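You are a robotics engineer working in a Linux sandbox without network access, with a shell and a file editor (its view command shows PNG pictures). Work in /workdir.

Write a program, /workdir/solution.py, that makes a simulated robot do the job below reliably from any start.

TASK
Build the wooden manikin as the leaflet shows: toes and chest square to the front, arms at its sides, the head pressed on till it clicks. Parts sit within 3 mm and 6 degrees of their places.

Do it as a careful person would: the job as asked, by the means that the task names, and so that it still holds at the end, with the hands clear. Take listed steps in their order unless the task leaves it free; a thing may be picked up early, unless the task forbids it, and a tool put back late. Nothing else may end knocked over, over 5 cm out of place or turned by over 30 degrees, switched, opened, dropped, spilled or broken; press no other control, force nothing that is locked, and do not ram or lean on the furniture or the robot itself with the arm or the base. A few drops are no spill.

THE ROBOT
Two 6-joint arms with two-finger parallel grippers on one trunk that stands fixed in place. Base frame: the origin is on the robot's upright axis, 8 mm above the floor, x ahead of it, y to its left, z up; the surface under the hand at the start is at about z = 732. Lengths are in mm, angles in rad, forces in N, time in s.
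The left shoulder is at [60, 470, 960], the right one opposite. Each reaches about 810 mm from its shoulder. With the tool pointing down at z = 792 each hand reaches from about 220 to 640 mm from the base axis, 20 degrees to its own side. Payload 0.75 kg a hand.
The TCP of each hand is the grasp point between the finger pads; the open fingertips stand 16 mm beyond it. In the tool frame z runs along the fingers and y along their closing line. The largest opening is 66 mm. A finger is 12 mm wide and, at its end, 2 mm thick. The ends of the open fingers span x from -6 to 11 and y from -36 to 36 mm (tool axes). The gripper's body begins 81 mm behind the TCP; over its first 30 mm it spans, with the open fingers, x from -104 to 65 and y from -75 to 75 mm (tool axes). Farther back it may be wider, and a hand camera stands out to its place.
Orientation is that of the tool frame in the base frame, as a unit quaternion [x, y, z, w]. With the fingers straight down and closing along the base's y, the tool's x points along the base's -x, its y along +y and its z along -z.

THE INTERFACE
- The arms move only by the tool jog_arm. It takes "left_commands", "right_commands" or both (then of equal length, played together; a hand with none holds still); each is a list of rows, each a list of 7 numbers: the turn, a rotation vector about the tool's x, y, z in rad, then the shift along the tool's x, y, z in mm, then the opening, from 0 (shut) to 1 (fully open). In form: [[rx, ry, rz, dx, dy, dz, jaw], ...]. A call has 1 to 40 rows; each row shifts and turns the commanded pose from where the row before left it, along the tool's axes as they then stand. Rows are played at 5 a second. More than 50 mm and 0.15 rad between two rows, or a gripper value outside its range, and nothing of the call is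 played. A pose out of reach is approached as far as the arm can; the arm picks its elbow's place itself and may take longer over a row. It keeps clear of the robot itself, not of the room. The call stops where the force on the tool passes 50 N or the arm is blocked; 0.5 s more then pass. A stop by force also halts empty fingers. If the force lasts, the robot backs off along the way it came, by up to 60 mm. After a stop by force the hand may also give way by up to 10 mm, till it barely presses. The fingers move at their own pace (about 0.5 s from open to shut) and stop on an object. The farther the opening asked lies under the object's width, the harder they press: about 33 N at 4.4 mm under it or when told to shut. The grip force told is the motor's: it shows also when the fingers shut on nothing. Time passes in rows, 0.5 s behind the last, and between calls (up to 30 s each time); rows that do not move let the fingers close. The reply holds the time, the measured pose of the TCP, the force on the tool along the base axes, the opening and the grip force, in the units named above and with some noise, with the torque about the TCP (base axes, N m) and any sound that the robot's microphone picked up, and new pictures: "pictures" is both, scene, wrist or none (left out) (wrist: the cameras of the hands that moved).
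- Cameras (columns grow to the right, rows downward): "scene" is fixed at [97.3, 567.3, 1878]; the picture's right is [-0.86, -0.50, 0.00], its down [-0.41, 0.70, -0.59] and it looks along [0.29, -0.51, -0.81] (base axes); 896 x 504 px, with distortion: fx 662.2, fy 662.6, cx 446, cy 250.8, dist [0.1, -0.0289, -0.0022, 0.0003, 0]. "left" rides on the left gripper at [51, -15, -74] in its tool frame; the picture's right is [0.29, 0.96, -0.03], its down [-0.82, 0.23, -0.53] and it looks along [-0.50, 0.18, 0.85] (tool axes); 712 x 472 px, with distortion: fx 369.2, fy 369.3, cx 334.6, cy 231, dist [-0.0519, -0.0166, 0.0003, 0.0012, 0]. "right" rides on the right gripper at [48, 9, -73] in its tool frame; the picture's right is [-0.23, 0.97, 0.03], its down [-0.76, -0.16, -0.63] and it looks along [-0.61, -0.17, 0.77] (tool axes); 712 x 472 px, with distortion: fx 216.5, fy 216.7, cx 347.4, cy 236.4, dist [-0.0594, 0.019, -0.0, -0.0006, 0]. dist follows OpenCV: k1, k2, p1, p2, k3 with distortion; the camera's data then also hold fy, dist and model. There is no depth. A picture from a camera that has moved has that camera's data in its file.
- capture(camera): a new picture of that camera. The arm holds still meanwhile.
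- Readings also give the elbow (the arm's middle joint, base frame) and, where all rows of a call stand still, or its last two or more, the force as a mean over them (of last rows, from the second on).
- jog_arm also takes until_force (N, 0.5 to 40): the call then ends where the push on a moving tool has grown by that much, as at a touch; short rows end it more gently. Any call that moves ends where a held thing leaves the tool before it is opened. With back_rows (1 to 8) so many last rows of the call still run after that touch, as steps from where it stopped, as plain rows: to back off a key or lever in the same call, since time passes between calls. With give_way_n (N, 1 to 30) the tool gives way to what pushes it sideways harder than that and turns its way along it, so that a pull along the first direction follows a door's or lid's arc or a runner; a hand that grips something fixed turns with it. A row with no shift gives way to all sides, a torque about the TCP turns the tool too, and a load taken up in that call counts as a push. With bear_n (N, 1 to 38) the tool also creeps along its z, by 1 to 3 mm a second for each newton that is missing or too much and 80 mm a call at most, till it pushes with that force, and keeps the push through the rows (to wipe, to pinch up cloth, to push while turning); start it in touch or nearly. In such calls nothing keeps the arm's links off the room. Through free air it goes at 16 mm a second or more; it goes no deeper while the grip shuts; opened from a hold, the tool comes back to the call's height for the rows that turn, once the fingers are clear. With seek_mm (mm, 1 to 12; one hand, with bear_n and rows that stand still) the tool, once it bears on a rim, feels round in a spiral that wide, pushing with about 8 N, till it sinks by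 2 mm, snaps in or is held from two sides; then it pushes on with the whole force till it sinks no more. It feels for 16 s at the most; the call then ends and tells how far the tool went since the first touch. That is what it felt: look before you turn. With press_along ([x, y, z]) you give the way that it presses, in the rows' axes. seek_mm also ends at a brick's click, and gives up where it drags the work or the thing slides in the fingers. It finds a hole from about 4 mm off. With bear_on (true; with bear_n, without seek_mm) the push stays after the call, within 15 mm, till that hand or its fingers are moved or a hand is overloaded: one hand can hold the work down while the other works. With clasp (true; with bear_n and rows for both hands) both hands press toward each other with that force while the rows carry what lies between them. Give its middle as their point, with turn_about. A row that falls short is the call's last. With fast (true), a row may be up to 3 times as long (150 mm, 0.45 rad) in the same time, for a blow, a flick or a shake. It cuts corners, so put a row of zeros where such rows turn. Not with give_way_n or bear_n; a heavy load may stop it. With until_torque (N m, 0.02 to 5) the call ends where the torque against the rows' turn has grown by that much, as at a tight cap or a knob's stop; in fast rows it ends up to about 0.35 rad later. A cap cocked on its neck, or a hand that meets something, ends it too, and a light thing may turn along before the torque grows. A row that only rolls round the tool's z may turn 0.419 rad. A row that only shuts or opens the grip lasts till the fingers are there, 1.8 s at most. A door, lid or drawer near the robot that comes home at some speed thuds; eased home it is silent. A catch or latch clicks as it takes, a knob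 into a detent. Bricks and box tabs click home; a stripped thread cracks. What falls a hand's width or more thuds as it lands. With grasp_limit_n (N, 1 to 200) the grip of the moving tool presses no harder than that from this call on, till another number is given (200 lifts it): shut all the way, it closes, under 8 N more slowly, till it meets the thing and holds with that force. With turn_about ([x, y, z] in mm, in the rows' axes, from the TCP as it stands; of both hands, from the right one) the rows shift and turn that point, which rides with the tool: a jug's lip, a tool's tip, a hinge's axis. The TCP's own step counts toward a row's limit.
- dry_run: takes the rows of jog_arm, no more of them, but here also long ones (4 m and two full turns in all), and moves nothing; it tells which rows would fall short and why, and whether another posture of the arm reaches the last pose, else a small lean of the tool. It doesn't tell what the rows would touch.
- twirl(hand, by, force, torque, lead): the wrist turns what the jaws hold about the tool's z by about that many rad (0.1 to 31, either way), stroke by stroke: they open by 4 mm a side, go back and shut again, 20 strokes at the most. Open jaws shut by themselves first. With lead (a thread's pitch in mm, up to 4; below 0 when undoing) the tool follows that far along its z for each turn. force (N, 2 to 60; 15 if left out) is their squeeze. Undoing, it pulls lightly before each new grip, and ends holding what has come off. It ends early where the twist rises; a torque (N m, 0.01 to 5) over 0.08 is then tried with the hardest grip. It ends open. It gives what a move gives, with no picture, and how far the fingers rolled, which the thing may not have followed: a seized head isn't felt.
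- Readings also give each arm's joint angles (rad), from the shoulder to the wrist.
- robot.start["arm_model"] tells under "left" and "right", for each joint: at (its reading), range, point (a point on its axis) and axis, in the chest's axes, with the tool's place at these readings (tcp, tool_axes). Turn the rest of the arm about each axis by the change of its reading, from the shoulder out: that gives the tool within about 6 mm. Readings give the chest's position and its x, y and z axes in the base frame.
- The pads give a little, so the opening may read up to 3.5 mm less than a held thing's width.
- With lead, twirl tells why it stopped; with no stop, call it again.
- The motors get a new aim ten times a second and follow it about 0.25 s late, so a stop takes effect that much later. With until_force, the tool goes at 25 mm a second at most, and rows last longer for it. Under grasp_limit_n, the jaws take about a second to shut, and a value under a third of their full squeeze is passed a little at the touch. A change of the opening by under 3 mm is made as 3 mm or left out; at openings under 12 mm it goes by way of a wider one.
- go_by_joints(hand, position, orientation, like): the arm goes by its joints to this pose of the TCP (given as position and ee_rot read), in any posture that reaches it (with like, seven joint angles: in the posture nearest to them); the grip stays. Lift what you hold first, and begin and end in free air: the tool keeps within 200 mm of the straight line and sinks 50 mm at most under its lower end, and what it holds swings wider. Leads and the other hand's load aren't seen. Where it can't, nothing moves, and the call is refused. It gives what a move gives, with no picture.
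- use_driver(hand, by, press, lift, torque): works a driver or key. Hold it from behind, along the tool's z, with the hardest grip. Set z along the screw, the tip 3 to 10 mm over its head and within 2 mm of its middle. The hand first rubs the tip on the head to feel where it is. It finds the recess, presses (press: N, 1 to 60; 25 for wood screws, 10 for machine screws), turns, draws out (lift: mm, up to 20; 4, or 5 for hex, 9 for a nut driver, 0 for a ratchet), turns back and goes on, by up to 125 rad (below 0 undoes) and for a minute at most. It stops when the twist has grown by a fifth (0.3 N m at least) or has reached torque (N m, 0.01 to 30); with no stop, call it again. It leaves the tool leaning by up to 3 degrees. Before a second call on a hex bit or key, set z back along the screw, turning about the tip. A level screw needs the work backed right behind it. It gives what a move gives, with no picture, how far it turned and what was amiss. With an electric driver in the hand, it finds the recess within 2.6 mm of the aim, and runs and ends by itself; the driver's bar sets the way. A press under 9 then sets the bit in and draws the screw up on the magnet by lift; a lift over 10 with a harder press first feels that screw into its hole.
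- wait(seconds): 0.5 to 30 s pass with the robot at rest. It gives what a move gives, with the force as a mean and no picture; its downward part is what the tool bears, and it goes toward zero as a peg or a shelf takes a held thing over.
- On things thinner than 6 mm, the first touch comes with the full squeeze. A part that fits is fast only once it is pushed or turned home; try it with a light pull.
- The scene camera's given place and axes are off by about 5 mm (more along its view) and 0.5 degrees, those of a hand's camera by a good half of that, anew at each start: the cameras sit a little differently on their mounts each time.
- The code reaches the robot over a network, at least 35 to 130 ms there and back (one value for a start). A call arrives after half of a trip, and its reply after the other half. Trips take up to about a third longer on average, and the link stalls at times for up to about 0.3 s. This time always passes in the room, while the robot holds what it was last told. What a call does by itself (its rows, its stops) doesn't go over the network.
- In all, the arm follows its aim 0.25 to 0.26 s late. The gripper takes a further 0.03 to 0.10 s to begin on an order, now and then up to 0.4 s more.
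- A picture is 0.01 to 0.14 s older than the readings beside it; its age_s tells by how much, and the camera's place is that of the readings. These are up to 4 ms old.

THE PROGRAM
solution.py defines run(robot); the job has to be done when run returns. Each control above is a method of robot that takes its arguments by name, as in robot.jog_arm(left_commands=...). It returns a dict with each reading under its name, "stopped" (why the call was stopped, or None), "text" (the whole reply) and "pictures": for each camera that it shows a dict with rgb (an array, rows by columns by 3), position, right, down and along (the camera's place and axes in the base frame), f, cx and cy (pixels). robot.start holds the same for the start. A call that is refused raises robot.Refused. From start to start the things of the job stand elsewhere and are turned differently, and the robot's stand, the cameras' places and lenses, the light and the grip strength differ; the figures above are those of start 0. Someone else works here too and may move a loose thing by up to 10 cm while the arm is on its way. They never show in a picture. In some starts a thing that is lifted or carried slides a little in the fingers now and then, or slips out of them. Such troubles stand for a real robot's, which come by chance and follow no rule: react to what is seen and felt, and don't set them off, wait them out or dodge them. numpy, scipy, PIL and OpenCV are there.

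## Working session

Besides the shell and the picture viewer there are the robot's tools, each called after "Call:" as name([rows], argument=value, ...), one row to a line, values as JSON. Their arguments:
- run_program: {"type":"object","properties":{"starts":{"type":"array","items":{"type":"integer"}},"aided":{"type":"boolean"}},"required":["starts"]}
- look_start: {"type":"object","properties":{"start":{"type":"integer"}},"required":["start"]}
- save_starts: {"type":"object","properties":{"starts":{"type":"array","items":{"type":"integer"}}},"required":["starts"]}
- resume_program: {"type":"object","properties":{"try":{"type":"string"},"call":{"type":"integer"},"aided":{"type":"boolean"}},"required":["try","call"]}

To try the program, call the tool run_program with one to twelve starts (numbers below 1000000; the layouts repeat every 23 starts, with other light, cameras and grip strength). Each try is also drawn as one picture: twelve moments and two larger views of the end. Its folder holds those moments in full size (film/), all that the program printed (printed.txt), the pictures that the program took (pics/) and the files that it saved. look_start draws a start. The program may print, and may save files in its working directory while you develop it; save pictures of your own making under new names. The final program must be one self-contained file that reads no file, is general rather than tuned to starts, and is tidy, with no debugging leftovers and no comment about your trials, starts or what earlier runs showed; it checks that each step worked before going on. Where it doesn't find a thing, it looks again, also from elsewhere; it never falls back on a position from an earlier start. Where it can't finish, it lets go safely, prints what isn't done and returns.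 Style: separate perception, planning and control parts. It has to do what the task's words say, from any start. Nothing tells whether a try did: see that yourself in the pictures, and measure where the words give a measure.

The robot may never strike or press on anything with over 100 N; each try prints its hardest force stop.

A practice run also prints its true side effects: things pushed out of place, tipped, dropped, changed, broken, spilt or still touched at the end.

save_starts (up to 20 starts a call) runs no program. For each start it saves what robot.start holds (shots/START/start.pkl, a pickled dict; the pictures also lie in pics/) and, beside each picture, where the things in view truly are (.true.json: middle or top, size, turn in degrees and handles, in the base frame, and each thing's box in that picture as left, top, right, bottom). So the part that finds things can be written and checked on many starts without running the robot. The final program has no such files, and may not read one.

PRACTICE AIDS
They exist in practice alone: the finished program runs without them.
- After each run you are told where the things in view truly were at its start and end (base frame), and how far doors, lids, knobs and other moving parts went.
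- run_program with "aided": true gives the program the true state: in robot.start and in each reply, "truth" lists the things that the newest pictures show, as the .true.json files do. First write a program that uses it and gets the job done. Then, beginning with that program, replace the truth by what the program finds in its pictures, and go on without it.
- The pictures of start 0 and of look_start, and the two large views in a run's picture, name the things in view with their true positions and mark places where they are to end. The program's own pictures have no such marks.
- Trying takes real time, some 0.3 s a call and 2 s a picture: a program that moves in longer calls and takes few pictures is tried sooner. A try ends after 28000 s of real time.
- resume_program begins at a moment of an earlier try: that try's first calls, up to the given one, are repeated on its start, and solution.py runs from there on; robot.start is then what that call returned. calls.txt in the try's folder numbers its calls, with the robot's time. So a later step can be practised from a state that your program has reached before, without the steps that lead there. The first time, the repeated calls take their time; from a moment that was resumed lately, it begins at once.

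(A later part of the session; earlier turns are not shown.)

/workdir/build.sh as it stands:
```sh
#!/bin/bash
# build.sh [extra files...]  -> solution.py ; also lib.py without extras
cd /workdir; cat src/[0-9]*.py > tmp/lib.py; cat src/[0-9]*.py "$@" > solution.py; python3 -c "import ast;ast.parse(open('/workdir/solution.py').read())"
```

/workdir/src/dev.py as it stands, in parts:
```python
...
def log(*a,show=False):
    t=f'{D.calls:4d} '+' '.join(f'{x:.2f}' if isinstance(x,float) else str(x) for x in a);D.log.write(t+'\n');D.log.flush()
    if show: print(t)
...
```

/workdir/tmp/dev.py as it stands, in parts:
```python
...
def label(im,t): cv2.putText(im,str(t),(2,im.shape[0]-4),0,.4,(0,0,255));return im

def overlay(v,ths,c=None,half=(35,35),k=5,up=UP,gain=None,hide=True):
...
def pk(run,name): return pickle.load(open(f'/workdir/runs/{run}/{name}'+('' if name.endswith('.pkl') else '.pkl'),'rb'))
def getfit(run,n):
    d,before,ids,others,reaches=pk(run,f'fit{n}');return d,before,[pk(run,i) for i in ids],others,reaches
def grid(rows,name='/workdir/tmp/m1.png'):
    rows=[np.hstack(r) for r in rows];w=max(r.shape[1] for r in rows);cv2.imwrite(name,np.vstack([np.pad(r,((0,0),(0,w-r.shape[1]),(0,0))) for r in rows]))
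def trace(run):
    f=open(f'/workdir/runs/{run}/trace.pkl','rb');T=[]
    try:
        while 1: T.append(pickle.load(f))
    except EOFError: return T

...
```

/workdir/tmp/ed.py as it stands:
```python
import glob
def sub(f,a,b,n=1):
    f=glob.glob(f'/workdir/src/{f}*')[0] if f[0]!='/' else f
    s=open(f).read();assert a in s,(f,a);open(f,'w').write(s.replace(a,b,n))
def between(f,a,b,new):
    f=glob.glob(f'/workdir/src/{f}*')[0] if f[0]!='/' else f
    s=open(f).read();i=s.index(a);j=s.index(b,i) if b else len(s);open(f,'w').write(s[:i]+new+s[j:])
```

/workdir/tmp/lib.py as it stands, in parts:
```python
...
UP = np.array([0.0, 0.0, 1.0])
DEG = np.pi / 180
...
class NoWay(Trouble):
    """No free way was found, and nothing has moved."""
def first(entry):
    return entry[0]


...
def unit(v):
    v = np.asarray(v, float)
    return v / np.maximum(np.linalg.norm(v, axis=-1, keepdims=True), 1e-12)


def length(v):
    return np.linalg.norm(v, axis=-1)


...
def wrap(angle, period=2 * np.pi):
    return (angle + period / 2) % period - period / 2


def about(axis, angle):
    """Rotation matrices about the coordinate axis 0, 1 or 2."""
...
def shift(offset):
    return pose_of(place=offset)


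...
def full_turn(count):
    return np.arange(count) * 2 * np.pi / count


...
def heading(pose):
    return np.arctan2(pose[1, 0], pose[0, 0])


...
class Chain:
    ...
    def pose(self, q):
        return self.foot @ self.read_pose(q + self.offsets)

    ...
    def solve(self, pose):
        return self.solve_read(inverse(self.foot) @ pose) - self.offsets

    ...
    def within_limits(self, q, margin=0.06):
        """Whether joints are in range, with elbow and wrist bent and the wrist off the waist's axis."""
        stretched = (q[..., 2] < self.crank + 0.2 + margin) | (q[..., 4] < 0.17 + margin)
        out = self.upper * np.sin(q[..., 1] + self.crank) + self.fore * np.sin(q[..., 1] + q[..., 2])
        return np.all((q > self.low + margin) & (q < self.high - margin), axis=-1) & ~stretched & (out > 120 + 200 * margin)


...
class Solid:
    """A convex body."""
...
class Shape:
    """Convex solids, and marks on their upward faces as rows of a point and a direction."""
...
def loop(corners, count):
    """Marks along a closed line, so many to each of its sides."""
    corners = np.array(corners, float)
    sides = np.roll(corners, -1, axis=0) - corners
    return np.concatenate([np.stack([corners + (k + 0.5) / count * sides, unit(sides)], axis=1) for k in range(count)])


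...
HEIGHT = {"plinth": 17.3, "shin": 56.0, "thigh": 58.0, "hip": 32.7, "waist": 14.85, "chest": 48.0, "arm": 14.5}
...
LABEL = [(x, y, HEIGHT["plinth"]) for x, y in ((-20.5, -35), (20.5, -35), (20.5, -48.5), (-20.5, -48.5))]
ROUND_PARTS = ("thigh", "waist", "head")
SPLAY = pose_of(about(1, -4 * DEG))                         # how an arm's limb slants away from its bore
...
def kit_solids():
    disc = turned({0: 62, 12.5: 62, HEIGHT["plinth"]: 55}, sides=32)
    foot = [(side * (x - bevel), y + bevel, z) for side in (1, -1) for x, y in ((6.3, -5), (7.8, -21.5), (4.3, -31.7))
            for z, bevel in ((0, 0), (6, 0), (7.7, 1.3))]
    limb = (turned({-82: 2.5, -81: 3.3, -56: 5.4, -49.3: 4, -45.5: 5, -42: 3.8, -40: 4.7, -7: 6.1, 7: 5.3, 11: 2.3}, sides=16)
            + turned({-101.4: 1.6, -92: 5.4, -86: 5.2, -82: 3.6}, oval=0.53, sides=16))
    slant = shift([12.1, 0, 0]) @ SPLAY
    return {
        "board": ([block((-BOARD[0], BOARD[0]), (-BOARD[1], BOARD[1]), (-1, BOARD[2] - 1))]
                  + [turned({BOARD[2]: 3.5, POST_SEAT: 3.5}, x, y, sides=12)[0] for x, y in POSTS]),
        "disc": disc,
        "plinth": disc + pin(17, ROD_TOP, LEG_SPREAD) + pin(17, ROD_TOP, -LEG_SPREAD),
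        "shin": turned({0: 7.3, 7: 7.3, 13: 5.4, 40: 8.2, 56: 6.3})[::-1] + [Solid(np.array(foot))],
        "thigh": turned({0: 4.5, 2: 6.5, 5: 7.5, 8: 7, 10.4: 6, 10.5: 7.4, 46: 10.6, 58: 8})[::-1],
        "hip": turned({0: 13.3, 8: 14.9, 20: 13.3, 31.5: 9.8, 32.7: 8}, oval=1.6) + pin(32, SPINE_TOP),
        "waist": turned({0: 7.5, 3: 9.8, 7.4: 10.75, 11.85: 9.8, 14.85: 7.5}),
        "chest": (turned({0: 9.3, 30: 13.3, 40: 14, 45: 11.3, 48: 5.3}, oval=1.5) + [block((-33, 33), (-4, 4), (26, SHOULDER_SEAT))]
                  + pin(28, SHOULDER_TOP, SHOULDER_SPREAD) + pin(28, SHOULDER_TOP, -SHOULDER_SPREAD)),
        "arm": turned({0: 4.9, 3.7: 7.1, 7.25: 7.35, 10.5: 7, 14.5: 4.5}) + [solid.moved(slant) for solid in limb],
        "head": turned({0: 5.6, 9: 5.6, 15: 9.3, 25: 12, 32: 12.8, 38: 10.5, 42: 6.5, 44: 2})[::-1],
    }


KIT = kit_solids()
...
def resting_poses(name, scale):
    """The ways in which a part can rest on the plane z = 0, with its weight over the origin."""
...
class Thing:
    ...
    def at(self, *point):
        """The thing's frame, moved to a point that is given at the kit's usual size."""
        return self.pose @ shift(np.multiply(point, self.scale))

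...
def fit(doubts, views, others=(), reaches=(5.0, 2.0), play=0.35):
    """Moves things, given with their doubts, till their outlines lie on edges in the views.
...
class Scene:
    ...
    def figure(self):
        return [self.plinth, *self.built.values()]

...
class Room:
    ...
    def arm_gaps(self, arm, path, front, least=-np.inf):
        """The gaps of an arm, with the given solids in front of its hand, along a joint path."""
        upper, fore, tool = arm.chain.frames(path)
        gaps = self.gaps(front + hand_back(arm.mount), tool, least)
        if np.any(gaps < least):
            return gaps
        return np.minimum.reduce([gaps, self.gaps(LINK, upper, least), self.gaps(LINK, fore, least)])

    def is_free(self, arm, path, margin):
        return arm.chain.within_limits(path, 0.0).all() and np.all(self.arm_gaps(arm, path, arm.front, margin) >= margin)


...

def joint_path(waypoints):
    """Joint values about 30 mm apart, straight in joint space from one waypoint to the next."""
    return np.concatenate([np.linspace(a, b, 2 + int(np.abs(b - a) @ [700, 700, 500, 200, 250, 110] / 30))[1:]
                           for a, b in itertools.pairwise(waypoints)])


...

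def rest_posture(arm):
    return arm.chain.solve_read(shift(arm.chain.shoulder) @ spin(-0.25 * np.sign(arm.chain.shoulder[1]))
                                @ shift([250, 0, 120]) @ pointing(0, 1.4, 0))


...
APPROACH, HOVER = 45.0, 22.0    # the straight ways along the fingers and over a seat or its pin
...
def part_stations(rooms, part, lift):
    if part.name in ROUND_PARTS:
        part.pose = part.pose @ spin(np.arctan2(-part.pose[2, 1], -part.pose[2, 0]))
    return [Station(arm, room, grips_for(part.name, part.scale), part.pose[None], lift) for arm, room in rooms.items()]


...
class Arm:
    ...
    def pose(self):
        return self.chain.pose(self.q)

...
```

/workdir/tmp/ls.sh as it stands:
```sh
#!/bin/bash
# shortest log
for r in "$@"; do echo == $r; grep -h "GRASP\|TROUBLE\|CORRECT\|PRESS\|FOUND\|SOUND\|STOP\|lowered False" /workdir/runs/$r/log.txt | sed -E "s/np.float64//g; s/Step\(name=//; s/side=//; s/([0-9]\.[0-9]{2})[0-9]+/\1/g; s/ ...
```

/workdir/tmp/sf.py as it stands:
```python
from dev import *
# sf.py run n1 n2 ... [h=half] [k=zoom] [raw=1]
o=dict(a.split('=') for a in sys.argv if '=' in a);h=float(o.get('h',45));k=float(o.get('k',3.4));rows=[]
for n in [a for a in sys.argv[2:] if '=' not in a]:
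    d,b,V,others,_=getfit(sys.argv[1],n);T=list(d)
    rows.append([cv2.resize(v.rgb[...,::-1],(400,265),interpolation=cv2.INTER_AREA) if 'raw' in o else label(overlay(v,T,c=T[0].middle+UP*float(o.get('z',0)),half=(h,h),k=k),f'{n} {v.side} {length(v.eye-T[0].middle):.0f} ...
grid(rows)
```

```bash
cd /workdir/tmp && cat > z5.py <<'E'
from dev import *
j=pk('047_start248','ck912');rig=j.rig;sc=j.scene;L,R=rig.arms
room=rig.room(R);print(R.q,R.chain.within_limits(R.q,0),R.chain.low,R.chain.high,R.pose,room.arm_gaps(R,R.q,R.front))
for t in trace('047_start248'):
    if 899<=t[0]<=916 and t[4]=='right': print(t[0],t[3][:4],t[5],t[11][:3,3],t[10])
for t in trace('047_start236'):
    if 274<=t[0]<=286 and t[4]=='right': print(t[0],t[3][:4],t[5],t[11][:3,3],t[10],R.chain.within_limits(t[5],0))
for t in trace('046_start246'):
    if 368<=t[0]<=374 and t[4]=='right': print(t[0],t[3][:4],t[5],t[11][:3,3],t[10],R.chain.within_limits(t[5],0))
E
python3 z5.py; awk '$1>=488 && $1<=657' ../runs/047_start236/log.txt | cut -c1-210 | grep -v "CHECKP"
```

```text
[ 1.25  0.52  1.36 -0.54  1.49 -1.16] True [-3.05 -1.82  0.03 -3.05 -1.83 -3.05] [3.05 1.22 3.11 3.05 2.2  3.05] [[  0.69  -0.53   0.49 300.32]
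 [ -0.41  -0.85  -0.33 -67.62]
 [  0.59   0.02  -0.81 934.93]
 [  0.     0.     0.     1.  ]] [14.27]
900 ['send', 'follow', 'slide', 'lower'] [ 1.19  0.55  1.45 -0.57  1.38 -1.13] [323.26 -83.6  896.81] 9.2
901 ['send', 'set_jaw', 'let_go', 'set_down'] [ 1.2   0.55  1.45 -0.57  1.38 -1.13] [322.6  -82.78 897.05] 20.3
902 ['send', 'follow', 'slide', 'let_go'] [ 1.25  0.52  1.36 -0.55  1.49 -1.16] [300.53 -67.66 934.71] 20.3
276 ['send', 'follow', 'travel', 'go'] [ 1.19  0.77  1.18 -0.61  0.92  0.27] [373.08  45.08 855.87] 65.5 True
279 ['send', 'follow', 'travel', 'go'] [ 1.31  0.97  1.22 -1.33  0.84  2.04] [362.79  76.65 788.34] 65.5 True
286 ['send', 'follow', 'travel', 'go'] [ 0.25 -0.47  1.97  0.    1.48 -0.  ] [ 304.27 -404.74 1081.33] 65.5 True
368 ['send', 'set_jaw', 'rest', 'correct'] [ 0.25 -0.47  1.97 -0.    1.48  0.  ] [ 301.68 -400.91 1080.26] 65.9 True
369 ['send', 'follow', 'travel', 'go'] [ 0.43  0.55  1.89  1.    0.91 -2.15] [ 393.54 -177.24  812.44] 65.9 True
372 ['send', 'set_jaw', 'reach', 'grasp'] [ 0.43  0.55  1.89  1.    0.9  -2.15] [ 393.83 -177.01  811.43] 26.1 True
374 ['send', 'follow', 'travel', 'go'] [ 0.25 -0.47  1.97  0.    1.48 -0.  ] [ 300.54 -400.78 1077.74] 26.1 True
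 490   fit 32 locate_figure llrr plinth s0.64 n1522 r[-0.1  0.   0.1] d[-0.  -0.1  0.2] shin s0.66 n457 r[-1.1  0.3 -0.2] d[ 0.3 -0.6  0.2] shin s0.61 n419 r[-0.5 -0.3  1.3] d[ 0.1 -0.5 -0.2]
 490   fit_from 21 shin 0.69 452
 490   fit_from 21 shin 0.62 422
 490   fit 33 locate_figure llrr plinth s0.64 n1522 r[ 0.  0. -0.] d[-0.2  0.1 -0. ] shin s0.68 n454 r[-0.1 -0.1  0.9] d[-0.1  0.2  0.1] shin s0.62 n420 r[ 0.1  0.1 -0.6] d[-0.1  0.2  0.1]
 490 CORRECT shin -1 h0.4 a0.1 turn3.7 tilt0.6 
 490 GRASP shin right cost 3.5 w17.6 at [ 412. -106.  801.] dir [ 0.49  0.1  -0.86] -> Step(name='shin', side=-1)
 497   fit 34 reach rr shin s0.62 n258 r[0.1 0.2 0.4] d[0.3 0.1 0.1]
 501   fit 35 reach rrr shin s0.63 n398 r[0.2 0.3 0.8] d[-0.3  0.2  0. ]
 504  closed 16.80 err [ 0.44 -0.94  0.  ]
 514   fit 36 locate_held rll shin s0.62 n254 r[0.7 0.3 5.3] d[0.1 0.  0.1]
 514   fit 37 locate_on_seat rll plinth s0.70 n923 r[0.  0.  0.3] d[ 0.2  0.1 -0. ]
 514   fit 38 locate_on_seat rll shin s0.61 n251 r[-0.3 -0.   0.8] d[-0.3 -0.2 -0.1] plinth s0.73 n925 r[-0.5  0.1 -0. ] d[-0. -0. -0.]
 514  measured h0.5 a0.0 turn11.0 tilt0.5 rise 139.10
 517  aimed h1.6 a0.2 turn0.0 tilt0.8
 518  lowered True h0.0 a0.6 turn0.0 tilt0.2 [-3.6 -5.9  1.1]
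 530   fit 39 locate_on_seat rll plinth s0.68 n1077 r[ 0.  0. -1.] d[ 0.2  0.  -0.1]
 530   fit 40 locate_on_seat rll shin s0.62 n365 r[-1.1  0.2 -0.7] d[-0.1 -0.4  0.6] plinth s0.69 n1075 r[-0.2 -0.1  0.1] d[-0.  -0.1 -0. ]
 530 INSPECTED False shin+ 1.0, shin- -0.8 
 547   fit 41 locate_figure llrr plinth s0.69 n1429 r[-0.4 -0.1 -0. ] d[-0.2 -0.1 -0. ] shin s0.57 n494 r[-0.3 -0.  -0.5] d[-0.4  0.4 -0.1] shin s0.58 n485 r[ 0.3 -0.1 -2. ] d[-0.2  0.1  0.1]
 547   fit_from 21 shin 0.60 498
 547   fit_from 21 shin 0.61 431
 547   fit 42 locate_figure llrr plinth s0.70 n1435 r[ 0. -0. -0.] d[-0.1  0.2 -0.4] shin s0.60 n475 r[0.1 0.1 0.2] d[-0.  -0.1 -0.4] shin s0.60 n432 r[0.2 0.  0.2] d[ 0.  -0.1 -0.4]
 547 CORRECT shin -1 h0.6 a0.2 turn45.2 tilt0.1 
 547 GRASP shin right cost 4.1 w17.6 at [ 411. -106.  801.] dir [ 0.3   0.4  -0.86] -> Step(name='shin', side=-1)
 554   fit 43 reach rr shin s0.49 n234 r[ 0.1 -0.2  4.4] d[ 0.2 -0.1  0.7]
 558   fit_from 1 shin 0.41 129
 558   fit 44 reach rrr shin s0.46 n360 r[-0.1 -0.1  2.4] d[ 0.1 -0.   0.1]
 561  closed 16.80 err [ 0.32 -0.82  0.54]
 571   fit 45 locate_held rll shin s0.51 n241 r[-0.4  1.4 -4.4] d[-1.4 -1.  -0.2]
 571   fit_from 41 shin 0.52 224
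 571   fit_from 121 shin 0.54 225
 571   fit 46 locate_on_seat rll plinth s0.69 n959 r[0.  0.  0.3] d[0.2 0.3 0.3]
 571   fit 47 locate_on_seat rll shin s0.56 n218 r[-0.6 -0.1 -1.2] d[-0.1  0.2 -0.5] plinth s0.70 n957 r[-0.3 -0.  -0. ] d[ 0.  -0.1  0.2]
 571  measured h0.5 a0.1 turn61.5 tilt0.7 rise 139.10
 573  aimed h1.1 a0.1 turn-0.2 tilt0.3
 574  lowered True h0.4 a0.6 turn-0.2 tilt0.2 [-3.  -5.8  1.6]
 586   fit 48 locate_on_seat rll plinth s0.69 n1040 r[ 0.   0.  -0.3] d[ 0.2  0.2 -0.1]
 586   fit 49 locate_on_seat rll shin s0.53 n350 r[-0.4 -0.2  2.3] d[-0.1 -0.9 -0.1] plinth s0.69 n1042 r[-0.1 -0.   0. ] d[ 0.  0. -0.]
 586 INSPECTED False shin+ 0.5, shin- 2.1 
 603   fit 50 locate_figure llrr plinth s0.67 n1341 r[-0.1  0.1  0.4] d[-0.  -0.1  0.3] shin s0.61 n478 r[-0.5 -0.3  1.6] d[-0.  -0.1 -0. ] shin s0.44 n458 r[-0.7 -0.3 -0.4] d[ 0.3 -0.5  0.2]
 603   fit_from 21 shin 0.62 481
 603   fit_from 21 shin 0.60 474
 603   fit 51 locate_figure llrr plinth s0.68 n1340 r[-0.  -0.   0.1] d[-0.1 -0.2  0.1] shin s0.62 n480 r[-0.  -0.2 -0.1] d[ 0.2 -0.2  0. ] shin s0.59 n474 r[0.1 0.1 0. ] d[ 0.  -0.2  0.2]
 603 CORRECT shin -1 h0.4 a0.4 turn-64.6 tilt0.2 
 603 GRASP shin right cost 4.3 w17.6 at [ 412. -106.  802.] dir [ 0.5   0.04 -0.87] -> Step(name='shin', side=-1)
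 610   fit 52 reach rr shin s0.54 n259 r[-0.1 -0.3  0.9] d[ 0.5  1.1 -0.5]
 614   fit 53 reach rrr shin s0.54 n393 r[0.1 0.  0.4] d[-0.2 -0.4  0.4]
 617  closed 16.80 err [ 0.25  0.16 -0.01]
 627   fit 54 locate_held rll shin s0.69 n270 r[ 0.2  0.2 -0.2] d[ 0.8  0.1 -0.3]
 627   fit 55 locate_on_seat rll plinth s0.68 n814 r[0.  0.  0.3] d[-0.   0.7  0. ]
 627   fit 56 locate_on_seat rll shin s0.67 n273 r[-0.3  0.1  0.1] d[-0.6 -0.4  0.5] plinth s0.72 n822 r[-0.4  0.1 -0. ] d[ 0. -0.  0.]
 627  measured h0.4 a0.2 turn-63.5 tilt0.2 rise 139.10
 628  aimed h0.5 a0.4 turn-0.1 tilt0.3
 628  lowered True h0.5 a0.4 turn-0.1 tilt0.3 [-4.4 -3.7  1.9]
 640   fit 57 locate_on_seat rll plinth s0.63 n1075 r[ 0.   0.  -0.3] d[ 0.1 -0.  -0.1]
 640   fit 58 locate_on_seat rll shin s0.60 n358 r[-0.3  0.5  0. ] d[-0.3 -0.2 -0.2] plinth s0.66 n1080 r[-0.2 -0.2 -0.1] d[ 0.1 -0.1  0. ]
 640 INSPECTED False shin+ 1.6, shin- 0.0 
 657   fit 59 locate_figure llrr plinth s0.68 n1239 r[-0.1  0.  -0. ] d[-0.2 -0.3 -0.1] shin s0.62 n484 r[-0.9  0.1 -0.5] d[ 0.1 -0.3 -0.1] shin s0.57 n497 r[-0.1 -0.1 -2.1] d[-0.1 -0.3  0.1]
 657   fit_from 21 shin 0.64 485
 657   fit_from 21 shin 0.59 499
 657   fit 60 locate_figure llrr plinth s0.69 n1238 r[ 0.   0.  -0.1] d[-0.1  0.   0.2] shin s0.64 n485 r[ 0.1  0.1 -0.1] d[-0.   0.1  0.2] shin s0.58 n499 r[0.1 0.1 0.2] d[-0.1  0.2  0.3]
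 657 INSPECTED True shin+ 1.3, shin- -2.2 
 657 GRASP thigh left cost 6.7 w22.7 at [607. 211. 782.] dir [ 0.23 -0.61 -0.76] -> Step(name='thigh', side=1)
```

```bash
cd /workdir && cat src/32_fitting.py | sed -n '/^def fit(/,$p'; cd tmp; python3 sf.py 047_start236 41 42 h=55 k=3 z=-25
```

```text
def fit(doubts, views, others=(), reaches=(5.0, 2.0), play=0.35):
    """Moves things, given with their doubts, till their outlines lie on edges in the views.

    Notes each one's support. The other things only count as covering them. Each view but the
    first may be off its place by about the play.
    """
    things, own = list(doubts), 7 * len(doubts)
    spread = np.r_[np.ravel(list(doubts.values())), np.repeat([0.3] + [play] * (len(views) - 1) + [0.8], 3)]
    total, chance = np.zeros(len(spread)), np.random.default_rng(0)
    for reach in reaches:
        for thing in things:
            thing.support, thing.in_sight = 0.0, 0
        evidence = outline_evidence(things, views, [one for one in others if one not in doubts], reach, total[own:].reshape(-1, 3))
        if not evidence:
            return
        owner, effect, offsets, strength, pixel = evidence
        effect, sharp = effect * spread, np.hypot(0.5 * pixel, 0.3)
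        guesses = chance.normal(size=(1 if reach < 3 else 16, len(spread)))
        guesses[0] = 0
        for blur in np.linspace(0.3 * reach, 0, 8).tolist() + [0, 0]:
            width = np.hypot(sharp, blur)
            match = strength * np.exp(-0.5 * ((offsets - (guesses @ effect.T)[..., None]) / width[:, None]) ** 2)
            share = 0.3 * match / ((0.1 + match.sum(axis=2)) * width ** 2)[..., None]
            guesses = np.array([np.linalg.solve((effect.T * one.sum(axis=1)) @ effect + np.eye(len(spread)),
                                                (one * offsets).sum(axis=1) @ effect - total) for one in share])
        best = np.argmax(0.3 * np.log(0.1 + match.sum(axis=2)).sum(axis=1) - 0.5 * length(guesses + total) ** 2)
        total += guesses[best]
        for t, thing in enumerate(things):
            thing.adjust((guesses[best] * spread)[7 * t:7 * t + 7])
            thing.in_sight = np.sum(owner == t)
            thing.support = match[best, owner == t].max(axis=1).sum() / max(thing.in_sight, 20)


def fit_from(poses, thing, spread, views, others):
    """Fits a thing from each of several poses and keeps the result that is borne out best."""
    twins = [replace(thing, pose=pose) for pose in poses]
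    for twin in twins:
        fit({twin: spread}, views, [one for one in others if one is not thing])
    best = max(twins, key=lambda twin: twin.support * twin.in_sight / (twin.in_sight + 10))
    thing.pose, thing.support, thing.in_sight = best.pose, best.support, best.in_sight


def is_gone(thing, views, others):
    """Whether the views show clearly that a thing is not where it was."""
    twin = replace(thing)
    fit_from([thing.pose], twin, doubt(0.01, 0.03, 1.0, 0.5), views, [one for one in others if one is not thing])
    return twin.in_sight > 40 and twin.support < 0.3
```

View /workdir/tmp/m1.png

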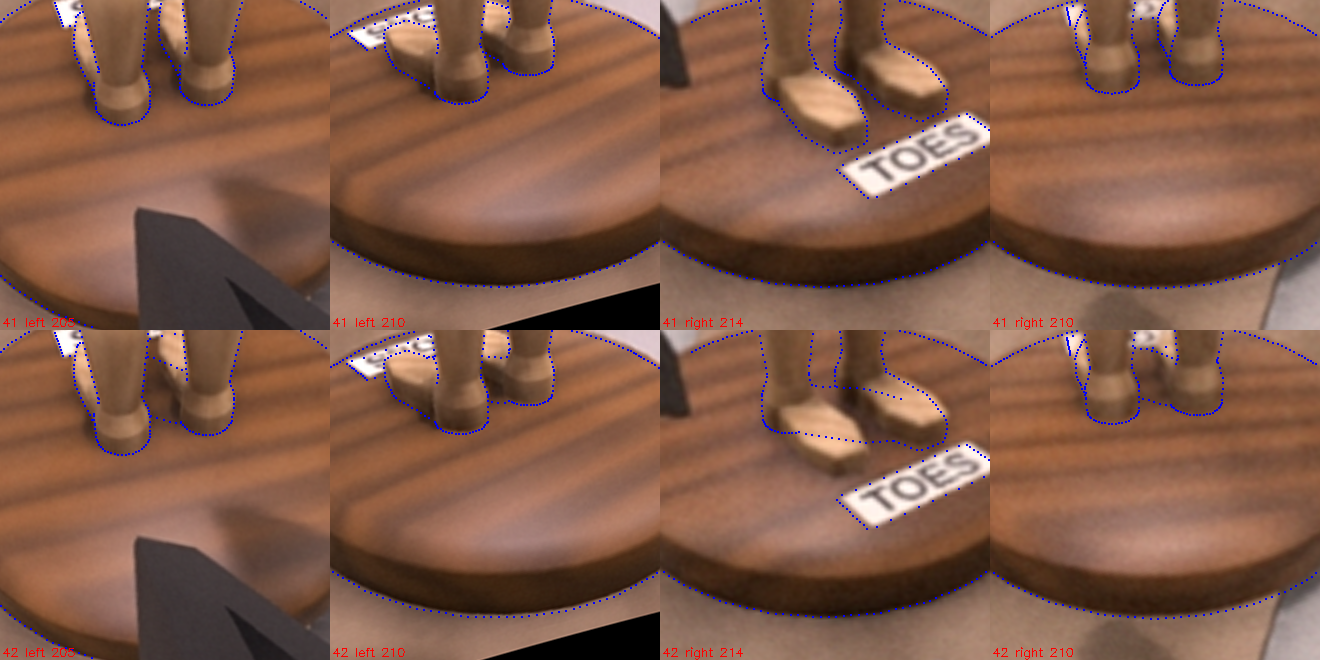

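```bash
cd /workdir && sed -n '/^def outline_evidence/,/^def fit(/p' src/32_fitting.py; sed -n '/^def loop/,/^$/p;/    def outline/,/^$/p' src/20_shapes.py; cd tmp; cat > z6.py <<'E'
from dev import *
import re
def figfits(run): return [int(m) for m in re.findall(r'fit (\d+) locate_figure',open(f'/workdir/runs/{run}/log.txt').read())][1::2]
if __name__=='__main__':
  ims=[]
  for run in ('046_start233','046_start246','041_start222','039_start209'):
    d,b,V,others,_=getfit(run,figfits(run)[0]);T=list(d);c=T[0].at(0,-17,22)[:3,3]
    V=sorted(V,key=lambda v:unit(v.eye-c)@T[0].pose[:3,1]-v.f/length(v.eye-c))
    ims+=[label(overlay(v,T[:3],c=c,half=(27,22),k=6),f'{run} {v.side} {length(v.eye-c):.0f}') for v in V[:2]]
  grid([ims[:4],ims[4:]])
E
python3 z6.py
```

```text
def outline_evidence(things, views, others, reach, shifts):
    """The edges near the things' outlines, and how each unknown would move these outlines.

    After the things' own unknowns come the shifts: a small one for each view, and one of the
    other arm against the arm that took the first view.
    """
    rows, own = [], 7 * len(things)
    for v, view in enumerate(views):
        foreign = view.side != views[0].side
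        for t, thing in enumerate(things):
            points, outward = thing.shape.outline(apply(inverse(thing.pose), view.eye))
            points, outward = apply(thing.pose, points), outward @ thing.pose[:3, :3].T
            shifted = points + shifts[v] + shifts[-1] * foreign
            keep = view.shows(view.project(shifted), 5)
            cover = [(one.pose, one.shape.solids, 0.0) for one in (*things, *others) if one is not thing]
            keep[keep] = ~hidden(view.eye, (points + 1.5 * unit(view.eye - points))[keep], view.hands + cover)
            if keep.sum() >= 5:
                levers, outward = points[keep] - thing.middle, outward[keep]
                effect = np.zeros((len(levers), own + shifts.size))
                effect[:, 7 * t:7 * t + 7] = np.c_[np.cross(levers, outward), outward, np.sum(levers * outward, axis=1)]
                effect[:, own + 3 * v:own + 3 * v + 3], effect[:, -3:] = outward, outward * foreign
                rows.append((np.full(len(levers), t), effect, *find_edges(view, shifted[keep], outward, reach)))
    return [np.concatenate(column) for column in zip(*rows)]


def fit(doubts, views, others=(), reaches=(5.0, 2.0), play=0.35):
    def outline(self, eye):
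        """Points of the outline and the marks that an eye sees, and directions across them."""
        facing = np.einsum("ni,nki->nk", self.edges[:, 0] - eye, self.edges[:, 2:])
        rim = self.edges[facing[:, 0] * facing[:, 1] < 0]
        marks = self.marks[unit(eye - self.marks[:, 0])[:, 2] > 0.35]
        points, along = np.concatenate([rim[:, :2], marks]).swapaxes(0, 1)
        rays = unit(points - eye)
        across = np.cross(along, rays)
        keep, across = length(across) > 0.3, unit(across)
        probes = np.concatenate([rim[:, 0] + 0.5 * unit(rim[:, 2] + rim[:, 3]) + 4 * rays[:len(rim)], marks[:, 0] + 0.3 * UP])
        for solid in self.solids:
            keep &= ~solid.hides(eye, probes, 0.0)
        return points[keep], across[keep]

def loop(corners, count):
    """Marks along a closed line, so many to each of its sides."""
    corners = np.array(corners, float)
    sides = np.roll(corners, -1, axis=0) - corners
    return np.concatenate([np.stack([corners + (k + 0.5) / count * sides, unit(sides)], axis=1) for k in range(count)])
```

View /workdir/tmp/m1.png

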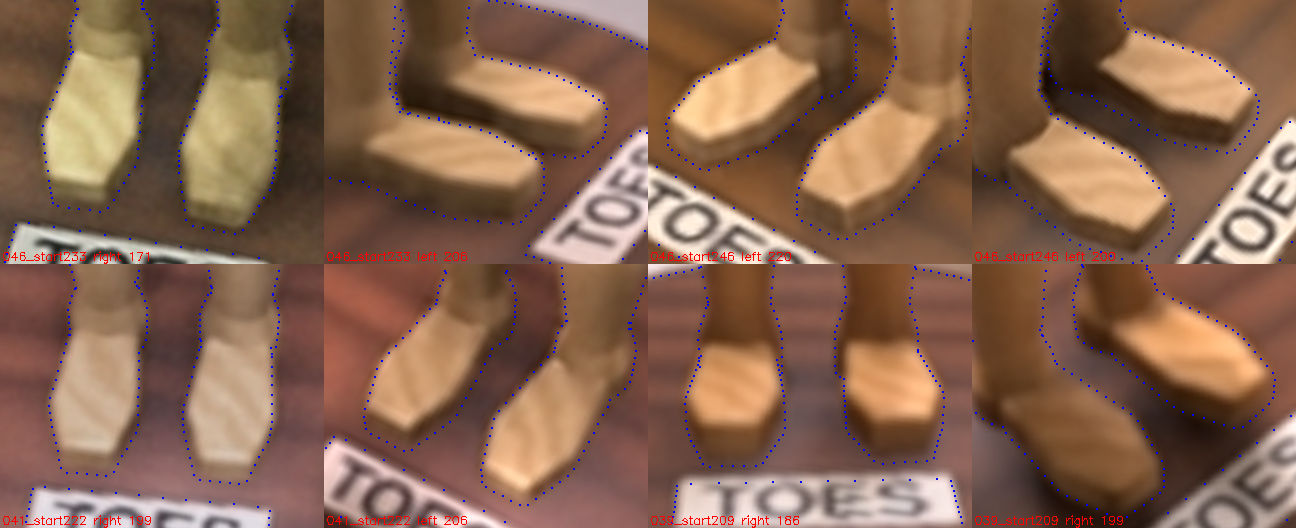

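```bash
cd /workdir/tmp; cat > z7.py <<'E'
from dev import *
from z6 import figfits
import copy
RUNS=('046_start233','046_start246','041_start222','039_start209','047_start248','047_start236')
data=[getfit(r,figfits(r)[0 if r!='047_start236' else 3]) for r in RUNS]
old=lib.kit_shape
def setp(p,marks=True):
    x1,x2,x3,y2,y3,h,b=p
    plan=[(x1,-5),(x2,y2),(x3,y3),(-x3,y3),(-x2,y2),(-x1,-5)]
    foot=np.array([(x-np.sign(x)*bb,y+bb,z) for x,y in plan for z,bb in((0,0),(h-1.5,0),(h,b))])
    M=loop(foot[2::3],4);M=M[M[:,0,1]<-6]
    @functools.lru_cache(None)
    def ks(name,scale):
        if name!='shin': return old(name,scale)
        m=loop(about(2, full_turn(12)) @ [2.4, 0, HEIGHT[name]], 1)
        return Shape([Solid(s.corners*scale) for s in KIT[name][:-1]]+[Solid(foot*scale)],(np.concatenate([m,M]) if marks else m)*[[scale],[1]],2.)
    lib.kit_shape=ks
def score(keep=False):
    tot=0;out=[]
    for d,b,V,others,_ in data:
        T={(t if keep else replace(t)):s for t,s in d.items()}
        fit(T,V,[o for o in others if o not in d],(1.8,),.7);T=list(T)
        tot+=T[1].support+T[2].support;out.append([round(float(wrap(heading(t.pose)-heading(T[0].pose))/DEG),1) for t in T[1:3]])
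    return tot/len(data)/2,out
print(score())
p=np.array([6.,7.3,3.8,-21.5,-31.,7.5,0.05]);setp(p);print(score(True))
for step in (.5,.5,.25):
    setp(p);best=score(True)[0];best=score()[0]
    for i in range(7):
        for sg in (1,-1):
            q=p.copy();q[i]+=sg*step
            if q[6]<0: continue
            setp(q);s=score()[0]
            if s>best: best,p=s,q;break
    setp(p);print(p,score())
E
time python3 z7.py
```

```text
(np.float64(0.6242343075378233), [[-2.2, 1.7], [1.5, -6.3], [-1.4, 0.9], [-1.1, 3.2], [0.3, 0.7], [1.2, -2.3]])
(np.float64(0.6594586561439147), [[-2.0, 0.9], [1.8, -5.7], [-0.6, 1.0], [-1.3, 2.4], [-0.7, 1.0], [2.0, -2.5]])
[  5.5    7.3    3.8  -21.5  -30.5    7.     0.05] (np.float64(0.6727061054447252), [[-1.8, 0.8], [1.7, -5.9], [-0.6, 0.9], [-1.1, 2.5], [-0.6, 1.6], [2.6, -2.4]])
[  6.     7.3    3.8  -21.5  -30.5    7.     0.05] (np.float64(0.6767831935988965), [[-1.8, 0.9], [1.6, -5.8], [-0.6, 0.8], [-1.2, 2.5], [-0.5, 1.6], [2.7, -2.5]])
[  6.     7.3    4.05 -21.5  -30.5    6.75   0.05] (np.float64(0.6793492858548259), [[-1.6, 0.8], [1.6, -5.8], [-0.5, 0.8], [-1.1, 2.5], [-0.5, 1.6], [2.5, -2.6]])
real	0m15.568s
user	0m15.492s
sys	0m0.068s
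```

```bash
cd /workdir && python3 - <<'E'
import sys;sys.path.insert(0,'tmp')
from ed import *
between('40','def joint_path','def rest_posture','''def joint_path(waypoints, spacing=30.0):
    """Joint values about so many mm apart, straight in joint space from one waypoint to the next."""
    return np.concatenate([np.linspace(a, b, 2 + int(np.abs(b - a) @ [700, 700, 500, 200, 250, 110] / spacing))[1:]
                           for a, b in itertools.pairwise(waypoints)])


def find_route(arm, goal, room):
    """A joint path from where the arm is to the goal, going over or round what is in the way.

    Ways up and out grow from both ends till two can be joined. The gap asked for is smaller near
    a tight end, and shrinks as the search goes on.
    """
    ends, chance = np.array([arm.q, goal]), np.random.default_rng(0)
    tight, places = room.arm_gaps(arm, ends, arm.front) - 2, arm.chain.pose(ends)[:, :3, 3]

    def is_open(start, end, care):
        path = joint_path([start, end], 30 * care)
        away = length(arm.chain.pose(path)[:, None, :3, 3] - places)
        gaps = (tight + 0.2 * np.maximum(away - 40, 0)).min(axis=1).clip(max=25)
        return room.is_free(arm, path, np.minimum(gaps, care * gaps))

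    outward, inward = [[arm.q]], [[goal]]
    for attempt, care in enumerate(np.linspace(1, 0.3, 250)):
        if is_open(outward[-1][-1], inward[-1][-1], care):
            return joint_path(outward[-1] + inward[-1][::-1])
        lift, at_random = 0.1 * (1 + attempt % 6), attempt >= 18
        for ways in (outward, inward):
            way = ways[chance.integers(len(ways)) * (at_random and attempt % 5 < 2)]
            via = way[-1] + lift * ([0, -1, 0.4 * (attempt // 6 % 3), 0, 0, 0] + chance.normal(0, 0.5, 6) * at_random)
            via[4] = max(via[4], min(way[-1][4], 0.25))
            if len(way) < 3 and is_open(way[-1], via, care):
                ways.append([*way, via])
    raise NoWay(f"the {arm.side} arm finds no free way")


''')
between('22','    foot = [(side','    limb =','''    foot = [(x, y, height) for x, y, z in INSTEP for height in (0, z)]
''')
sub('22','ROUND_PARTS =','INSTEP = [(x, y, 6.9) for x, y in ((6, -5), (7.3, -21.5), (4, -30.6), (-4, -30.6), (-7.3, -21.5), (-6, -5))]\nROUND_PARTS =')
sub('22','''    return Shape([Solid''','''    if name == "shin":
        marks = np.concatenate([marks, loop(INSTEP, 4)])
    return Shape([Solid''')
between('32','    """Fits a thing from each','    thing.pose, thing.support, thing.in_sight = best','''    """Fits a thing from each of several poses and keeps the result that is borne out best, favouring the first."""
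    twins = [replace(thing, pose=pose) for pose in poses]
    for twin in twins:
        fit({twin: spread}, views, [one for one in others if one is not thing])
    best = max(twins, key=lambda twin: twin.support * twin.in_sight / (twin.in_sight + 10) + 0.05 * (twin is twins[0]))
''')
E
./build.sh src/dev.py; cd tmp; cat > z5.py <<'E'
from dev import *
j=pk('047_start248','ck912');rig=j.rig;sc=j.scene;L,R=rig.arms
def tr(a,g,room):
    t=time.time()
    try: p=find_route(a,g,room);return len(p),room.arm_gaps(a,p,a.front)[:5].round(),round(time.time()-t,1)
    except NoWay: return 'NOWAY',round(time.time()-t,1),room.arm_gaps(a,np.array([a.q,g]),a.front)
print(tr(R,rest_posture(R),rig.room(R)))
ch=np.random.default_rng(1);res=[]
for a in rig.arms:
  for b in rig.arms: b.q=rest_posture(b)
  room=rig.room(a)
  for part in sc.figure[1:]+sc.loose:
    st=part_stations({a:rig.room(a,part)},part,2.)[0]
    for g in list(st.choice)[:3]:
        a.q=a.chain.solve(st.tools[g,0]@shift(-UP*APPROACH));a.width=st.grips.widths[g]+10
        r=tr(a,rest_posture(a),room);res.append(r)
        if r[0]=='NOWAY' or r[-1]>1: print(a.side,part.name,r)
print(len(res),np.mean([r[0] for r in res if r[0]!='NOWAY']))
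print([ (p[2,:3].round(2),p[2,3].round(1)) for p in resting_poses('shin',1.)])
E
python3 z5.py
```

```text
(75, array([14., 14., 16., 19., 19.]), 0.0)
left thigh (104, array([8., 8., 8., 6., 6.]), 2.3)
left thigh (101, array([4., 6., 7., 4., 9.]), 2.5)
right shin (105, array([21., 19., 21., 22., 21.]), 1.4)
right shin (108, array([24., 26., 28., 30., 30.]), 1.2)
51 74.33333333333333
[(array([-0.,  0.,  1.]), np.float64(0.0)), (array([1.  , 0.  , 0.02]), np.float64(7.3)), (array([-1.  ,  0.  ,  0.02]), np.float64(7.3)), (array([-0.13, -0.99,  0.02]), np.float64(7.2)), (array([-0.  ,  0.9 , -0.44]), np.float64(30.5))]
```

```bash
cd /workdir && awk '$1>=344 && $1<=412' runs/047_start248/log.txt | cut -c1-120 | grep -v FOUND
```

```text
 344 GRASP shin right cost 31.0 w16.4 at [ 645. -224.  741.] dir [ 0.24  0.01 -0.97] -> (np.float64(112.27324941986433),
 351   fit 23 reach rr shin s0.09 n214 r[-1.1  6.1  2.7] d[-2.4 -2.   4. ]
 351 TROUBLE the shin is not seen where it should be fetch grasp reach require_seen
 411   fit 24 take_stock lllllllllrrrrrrrrr board s0.67 n2074 r[-0.  0.  0.] d[-0.1  0.2  0. ]
 411 CHECKPOINT 758.80 608s cpu 100s
 411 GRASP shin right cost 24.9 w39.0 at [ 627. -288.  742.] dir [ 0.06  0.07 -1.  ] -> None
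```

Call:
run_program(starts=[230,231])

```text
start 230: the program ran to its end; ended at 4009 s after 2154 calls; force stops 0; side effects: mk chest is still touched; picture: runs/048_start230/film.png
truly, at the start (base frame, mm): manikin plinth middle [421.0, -61.0, 818.0], turned -104.0 degrees; manikin shin middle [391.0, 151.0, 761.0], turned -43.0 degrees; manikin thigh middle [598.0, 37.0, 772.0], turned 158.0 degrees; manikin shin middle [454.0, -206.0, 771.0], turned 115.0 degrees; manikin thigh middle [604.0, -185.0, 772.0], turned 153.0 degrees; hip block middle [536.0, 5.0, 798.0], turned 74.0 degrees; waist ball middle [519.0, 92.0, 750.0], turned -75.0 degrees; chest block middle [532.0, 179.0, 767.0], turned -41.0 degrees; manikin arm middle [636.0, 127.0, 811.0], turned -99.0 degrees; manikin arm middle [552.0, -270.0, 811.0], turned -99.0 degrees; manikin head middle [558.0, -166.0, 765.0], turned 160.0 degrees; manikin board middle [511.0, -72.0, 802.0], turned -99.0 degrees; manikin leaflet middle [802.0, -135.0, 865.0], turned -96.0 degrees
truly, at the end (base frame, mm): manikin plinth middle [421.0, -61.0, 818.0], turned -104.0 degrees; manikin shin middle [413.0, -46.0, 790.0], turned -107.0 degrees; manikin thigh middle [424.0, -49.0, 848.0], turned 98.0 degrees; manikin shin middle [407.0, -71.0, 790.0], turned -103.0 degrees; manikin thigh middle [418.0, -73.0, 848.0], turned -156.0 degrees; hip block middle [421.0, -61.0, 933.0], turned 76.0 degrees; waist ball middle [421.0, -61.0, 918.0], turned -142.0 degrees; chest block middle [421.0, -61.0, 951.0], turned -109.0 degrees; manikin arm middle [410.0, -93.0, 911.0], turned -117.0 degrees; manikin arm middle [431.0, -29.0, 911.0], turned 82.0 degrees; manikin head middle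 [420.0, -61.0, 998.0], turned 172.0 degrees; manikin board middle [511.0, -72.0, 802.0], turned -99.0 degrees; manikin leaflet middle [802.0, -135.0, 865.0], turned -96.0 degrees
 374 INSPECTED True shin+ 1.0, shin- -3.1 
 543 SOUND heard: thud
 543 STOP stopped in row 5 (left hand): the held thing left the tool; the commanded pose is now the measured one
trouble: the left arm stopped in row 5 (left hand): the held thing left the tool; the commanded pose is now the measured one
trouble: the arm does not go onto its pin
1248 SOUND heard: snap
2154 EXC TimeoutError() work:2504 advance:2471 inspect:2455 correct:2438 measure_held:2174 watch:1945 look_at:1937 go:1911 travel:1809 follow:1799 send:1779 _call:2562
2154 END 4808s

start 231: the program ran to its end; ended at 1895 s after 1036 calls; force stops 0; side effects: none; picture: runs/048_start231/film.png
truly, at the start (base frame, mm): manikin plinth middle [384.0, -97.0, 815.0], turned 15.0 degrees; manikin shin middle [473.0, 130.0, 769.0], turned -47.0 degrees; manikin thigh middle [611.0, -51.0, 770.0], turned 177.0 degrees; manikin shin middle [651.0, -255.0, 769.0], turned 41.0 degrees; manikin thigh middle [543.0, -220.0, 770.0], turned 155.0 degrees; hip block middle [502.0, -105.0, 795.0], turned -15.0 degrees; waist ball middle [507.0, -251.0, 748.0], turned 93.0 degrees; chest block middle [368.0, 220.0, 754.0], turned 156.0 degrees; manikin arm middle [589.0, 182.0, 808.0], turned -85.0 degrees; manikin arm middle [598.0, -218.0, 808.0], turned -85.0 degrees; manikin head middle [560.0, -153.0, 751.0], turned -38.0 degrees; manikin board middle [513.0, -37.0, 799.0], turned -86.0 degrees; teal t-shirt middle [711.0, -439.0, 766.0], its own corners (two of the hem, then the upper outer ends) [[651.0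, -446.0, 735.0], [704.0, -437.0, 735.0], [753.0, -536.0, 735.0], [655.0, -365.0, 735.0]], the middle of its top edge [796.0, -441.0, 737.0], 19% lying open
truly, at the end (base frame, mm): manikin plinth middle [405.0, -59.0, 815.0], turned 15.0 degrees; manikin shin middle [420.0, -67.0, 787.0], turned 15.0 degrees; manikin thigh middle [393.0, -63.0, 844.0], turned 124.0 degrees; manikin shin middle [396.0, -73.0, 787.0], turned 15.0 degrees; manikin thigh middle [416.0, -56.0, 844.0], turned 121.0 degrees; hip block middle [404.0, -59.0, 928.0], turned 14.0 degrees; waist ball middle [404.0, -59.0, 914.0], turned 111.0 degrees; chest block middle [404.0, -60.0, 945.0], turned 12.0 degrees; manikin arm middle [371.0, -67.0, 906.0], turned -166.0 degrees; manikin arm middle [437.0, -52.0, 906.0], turned 15.0 degrees; manikin head middle [404.0, -59.0, 992.0], turned -84.0 degrees; folded teal t-shirt middle [614.0, 439.0, 780.0]; folded teal t-shirt middle [613.0, 433.0, 760.0]
 374 INSPECTED True shin+ -0.0, shin- 0.0 
 976 SOUND heard: snap
1036 INSPECTED True arm+ 1.3, arm- -0.8, chest -2.2, shin+ 0.1, shin- 0.1 
done: the manikin is built and its head has clicked
1036 END 2067s
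```

```bash
cd /workdir; tmp/ls.sh 048_start230 048_start231
```

```text
== 048_start230
 94 FOUND waist0.75 thigh0.71 thigh0.72 hip0.62 shin0.64 arm0.58 arm0.59 head0.58 chest0.60 shin0.54
 180 FOUND waist0.76 thigh0.71 thigh0.72 hip0.62 shin0.64 arm0.60 arm0.61 head0.61 chest0.60 shin0.53
 182 G shin left c3.5 w16.8 -> 'shin', -1)
 251 G shin right c1.7 w16.9 -> 'shin', 1)
 316 CORRECT shin 1 h0.5 a0.2 turn3.9 tilt0.1 
 319 G shin right c2.8 w16.9 -> 'shin', 1)
 374 G thigh left c5.4 w21.8 -> 'thigh', -1)
 433 G thigh right c2.1 w21.8 -> 'thigh', 1)
 495 G hip left c8.8 w45.9 -> 'hip', 0)
 532 lowered False h14.7 a0.9 turn0.3 tilt0.4 [0.7 0.5 2.5]
 543 SOUND heard: thud
 543 STOP stopped in row 5 (left hand): the held thing left the tool; the commanded pose is now the measured one
 543 TROUBLE the left arm stopped in row 5 (left hand): the held thing left the tool; the commanded pose is now the measured one f
 604 FOUND waist0.76 arm0.63 arm0.59 head0.63 chest0.56 hip0.53
 604 G hip right c18.6 w3.5 -> 'hip', 0)
 674 G waist left c8.7 w22.1 -> 'waist', 0)
 732 G chest left c9.4 w36.4 -> 'chest', 0)
 771 G chest right c6.8 w37.0 -> 'chest', 0)
 848 G arm left c13.5 w15.1 -> None
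 882 G arm right c3.8 w12.4 -> 'arm', 1)
 946 G arm right c6.0 w15.1 -> 'arm', -1)
 988 lowered False h7.0 a0.8 turn0.2 tilt0.3 [7.4 7.5 1.9]
1026 lowered False h16.8 a0.8 turn-0.1 tilt0.6 [8.7 7.9 3.6]
1071 TROUBLE the arm does not go onto its pin fetch deliver put thread
1086 G arm left c4.3 w11.0 -> 'arm', -1)
1155 G head right c13.8 w26.3 -> None
1183 G head left c5.4 w26.3 -> 'head', 0)
1228 PRESS right c2.9 dir [-0.12 0.92 -0.37] other [ 0.92 -0.22 0.33]
1248 SOUND heard: snap
1309 CORRECT chest 0 h-0.4 a0.5 turn-6.4 tilt0.4 
1309 G chest right c1.4 w28.8 -> 'chest', 0)
1391 CORRECT chest 0 h-0.9 a0.5 turn4.4 tilt0.6 
1391 G chest right c1.5 w28.8 -> 'chest', 0)
1472 CORRECT arm 1 h0.3 a0.8 turn9.7 tilt4.1 
1498 CORRECT arm -1 h0.6 a0.7 turn6.1 tilt4.3 
1568 CORRECT chest 0 h-0.4 a0.3 turn-9.8 tilt0.3 
1568 G chest right c1.1 w28.8 -> 'chest', 0)
1650 CORRECT arm 1 h0.5 a0.7 turn5.8 tilt3.9 
1671 CORRECT arm -1 h0.9 a1.0 turn11.2 tilt4.3 
1744 CORRECT arm -1 h0.6 a0.7 turn4.1 tilt4.1 
1808 CORRECT chest 0 h-0.4 a1.5 turn-9.1 tilt0.3 
1808 G chest right c1.3 w28.8 -> 'chest', 0)
1889 CORRECT arm -1 h0.7 a0.7 turn10.3 tilt4.3 
1959 CORRECT chest 0 h-0.3 a0.6 turn-4.8 tilt0.1 
1959 G chest right c1.2 w28.8 -> 'chest', 0)
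2044 CORRECT arm 1 h0.3 a0.7 turn-6.6 tilt4.0 
2067 CORRECT arm -1 h0.5 a0.7 turn7.0 tilt4.1 
2137 CORRECT chest 0 h-0.3 a0.8 turn-5.0 tilt0.2 
2137 G chest right c1.3 w28.8 -> 'chest', 0)
1247  push l 0.60 24.40 [0. 0. 4.] [-0.7 -0.6 -3.2]
1248  push r 8.00 12.60 [3. 1. 9.] [-0.9 -0.5 -8.1]
== 048_start231
 94 FOUND waist0.75 thigh0.68 thigh0.67 arm0.65 hip0.70 chest0.65 head0.62 arm0.64 shin0.68 shin0.72
 180 FOUND waist0.77 thigh0.69 thigh0.68 arm0.66 hip0.69 chest0.65 head0.65 arm0.64 shin0.70 shin0.73
 180 G plinth right c0.7 w27.0 -> [ 13.49 -108.32 10. ]
 236 G shin right c5.8 w16.6 -> 'shin', -1)
 298 G shin left c10.6 w16.6 -> 'shin', 1)
 374 G thigh right c4.0 w21.5 -> 'thigh', -1)
 435 G thigh right c1.8 w21.5 -> 'thigh', 1)
 493 G hip right c6.6 w46.6 -> 'hip', 0)
 546 G waist right c4.5 w21.8 -> 'waist', 0)
 604 G chest left c10.0 w36.0 -> 'chest', 0)
 661 G arm left c10.1 w14.9 -> None
 696 G arm right c3.8 w10.9 -> 'arm', -1)
 759 G arm right c13.3 w14.9 -> None
 794 G arm left c6.2 w10.9 -> 'arm', 1)
 853 G head right c20.1 w25.9 -> ((157.94), (-93.02), 10.0)
 905 G head right c6.9 w25.9 -> 'head', 0)
 944 PRESS left c3.5 dir [ 0. -0.93 -0.37] other [-0.26 0.9 0.36]
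 976 SOUND heard: snap
 975  push l 24.00 12.20 [ 4. -3. 28.] [ 1.   0.6 -7.7]
 976  push r 3.60 23.90 [-3.  0.  3.] [  0.2   1.5 -11. ]
```

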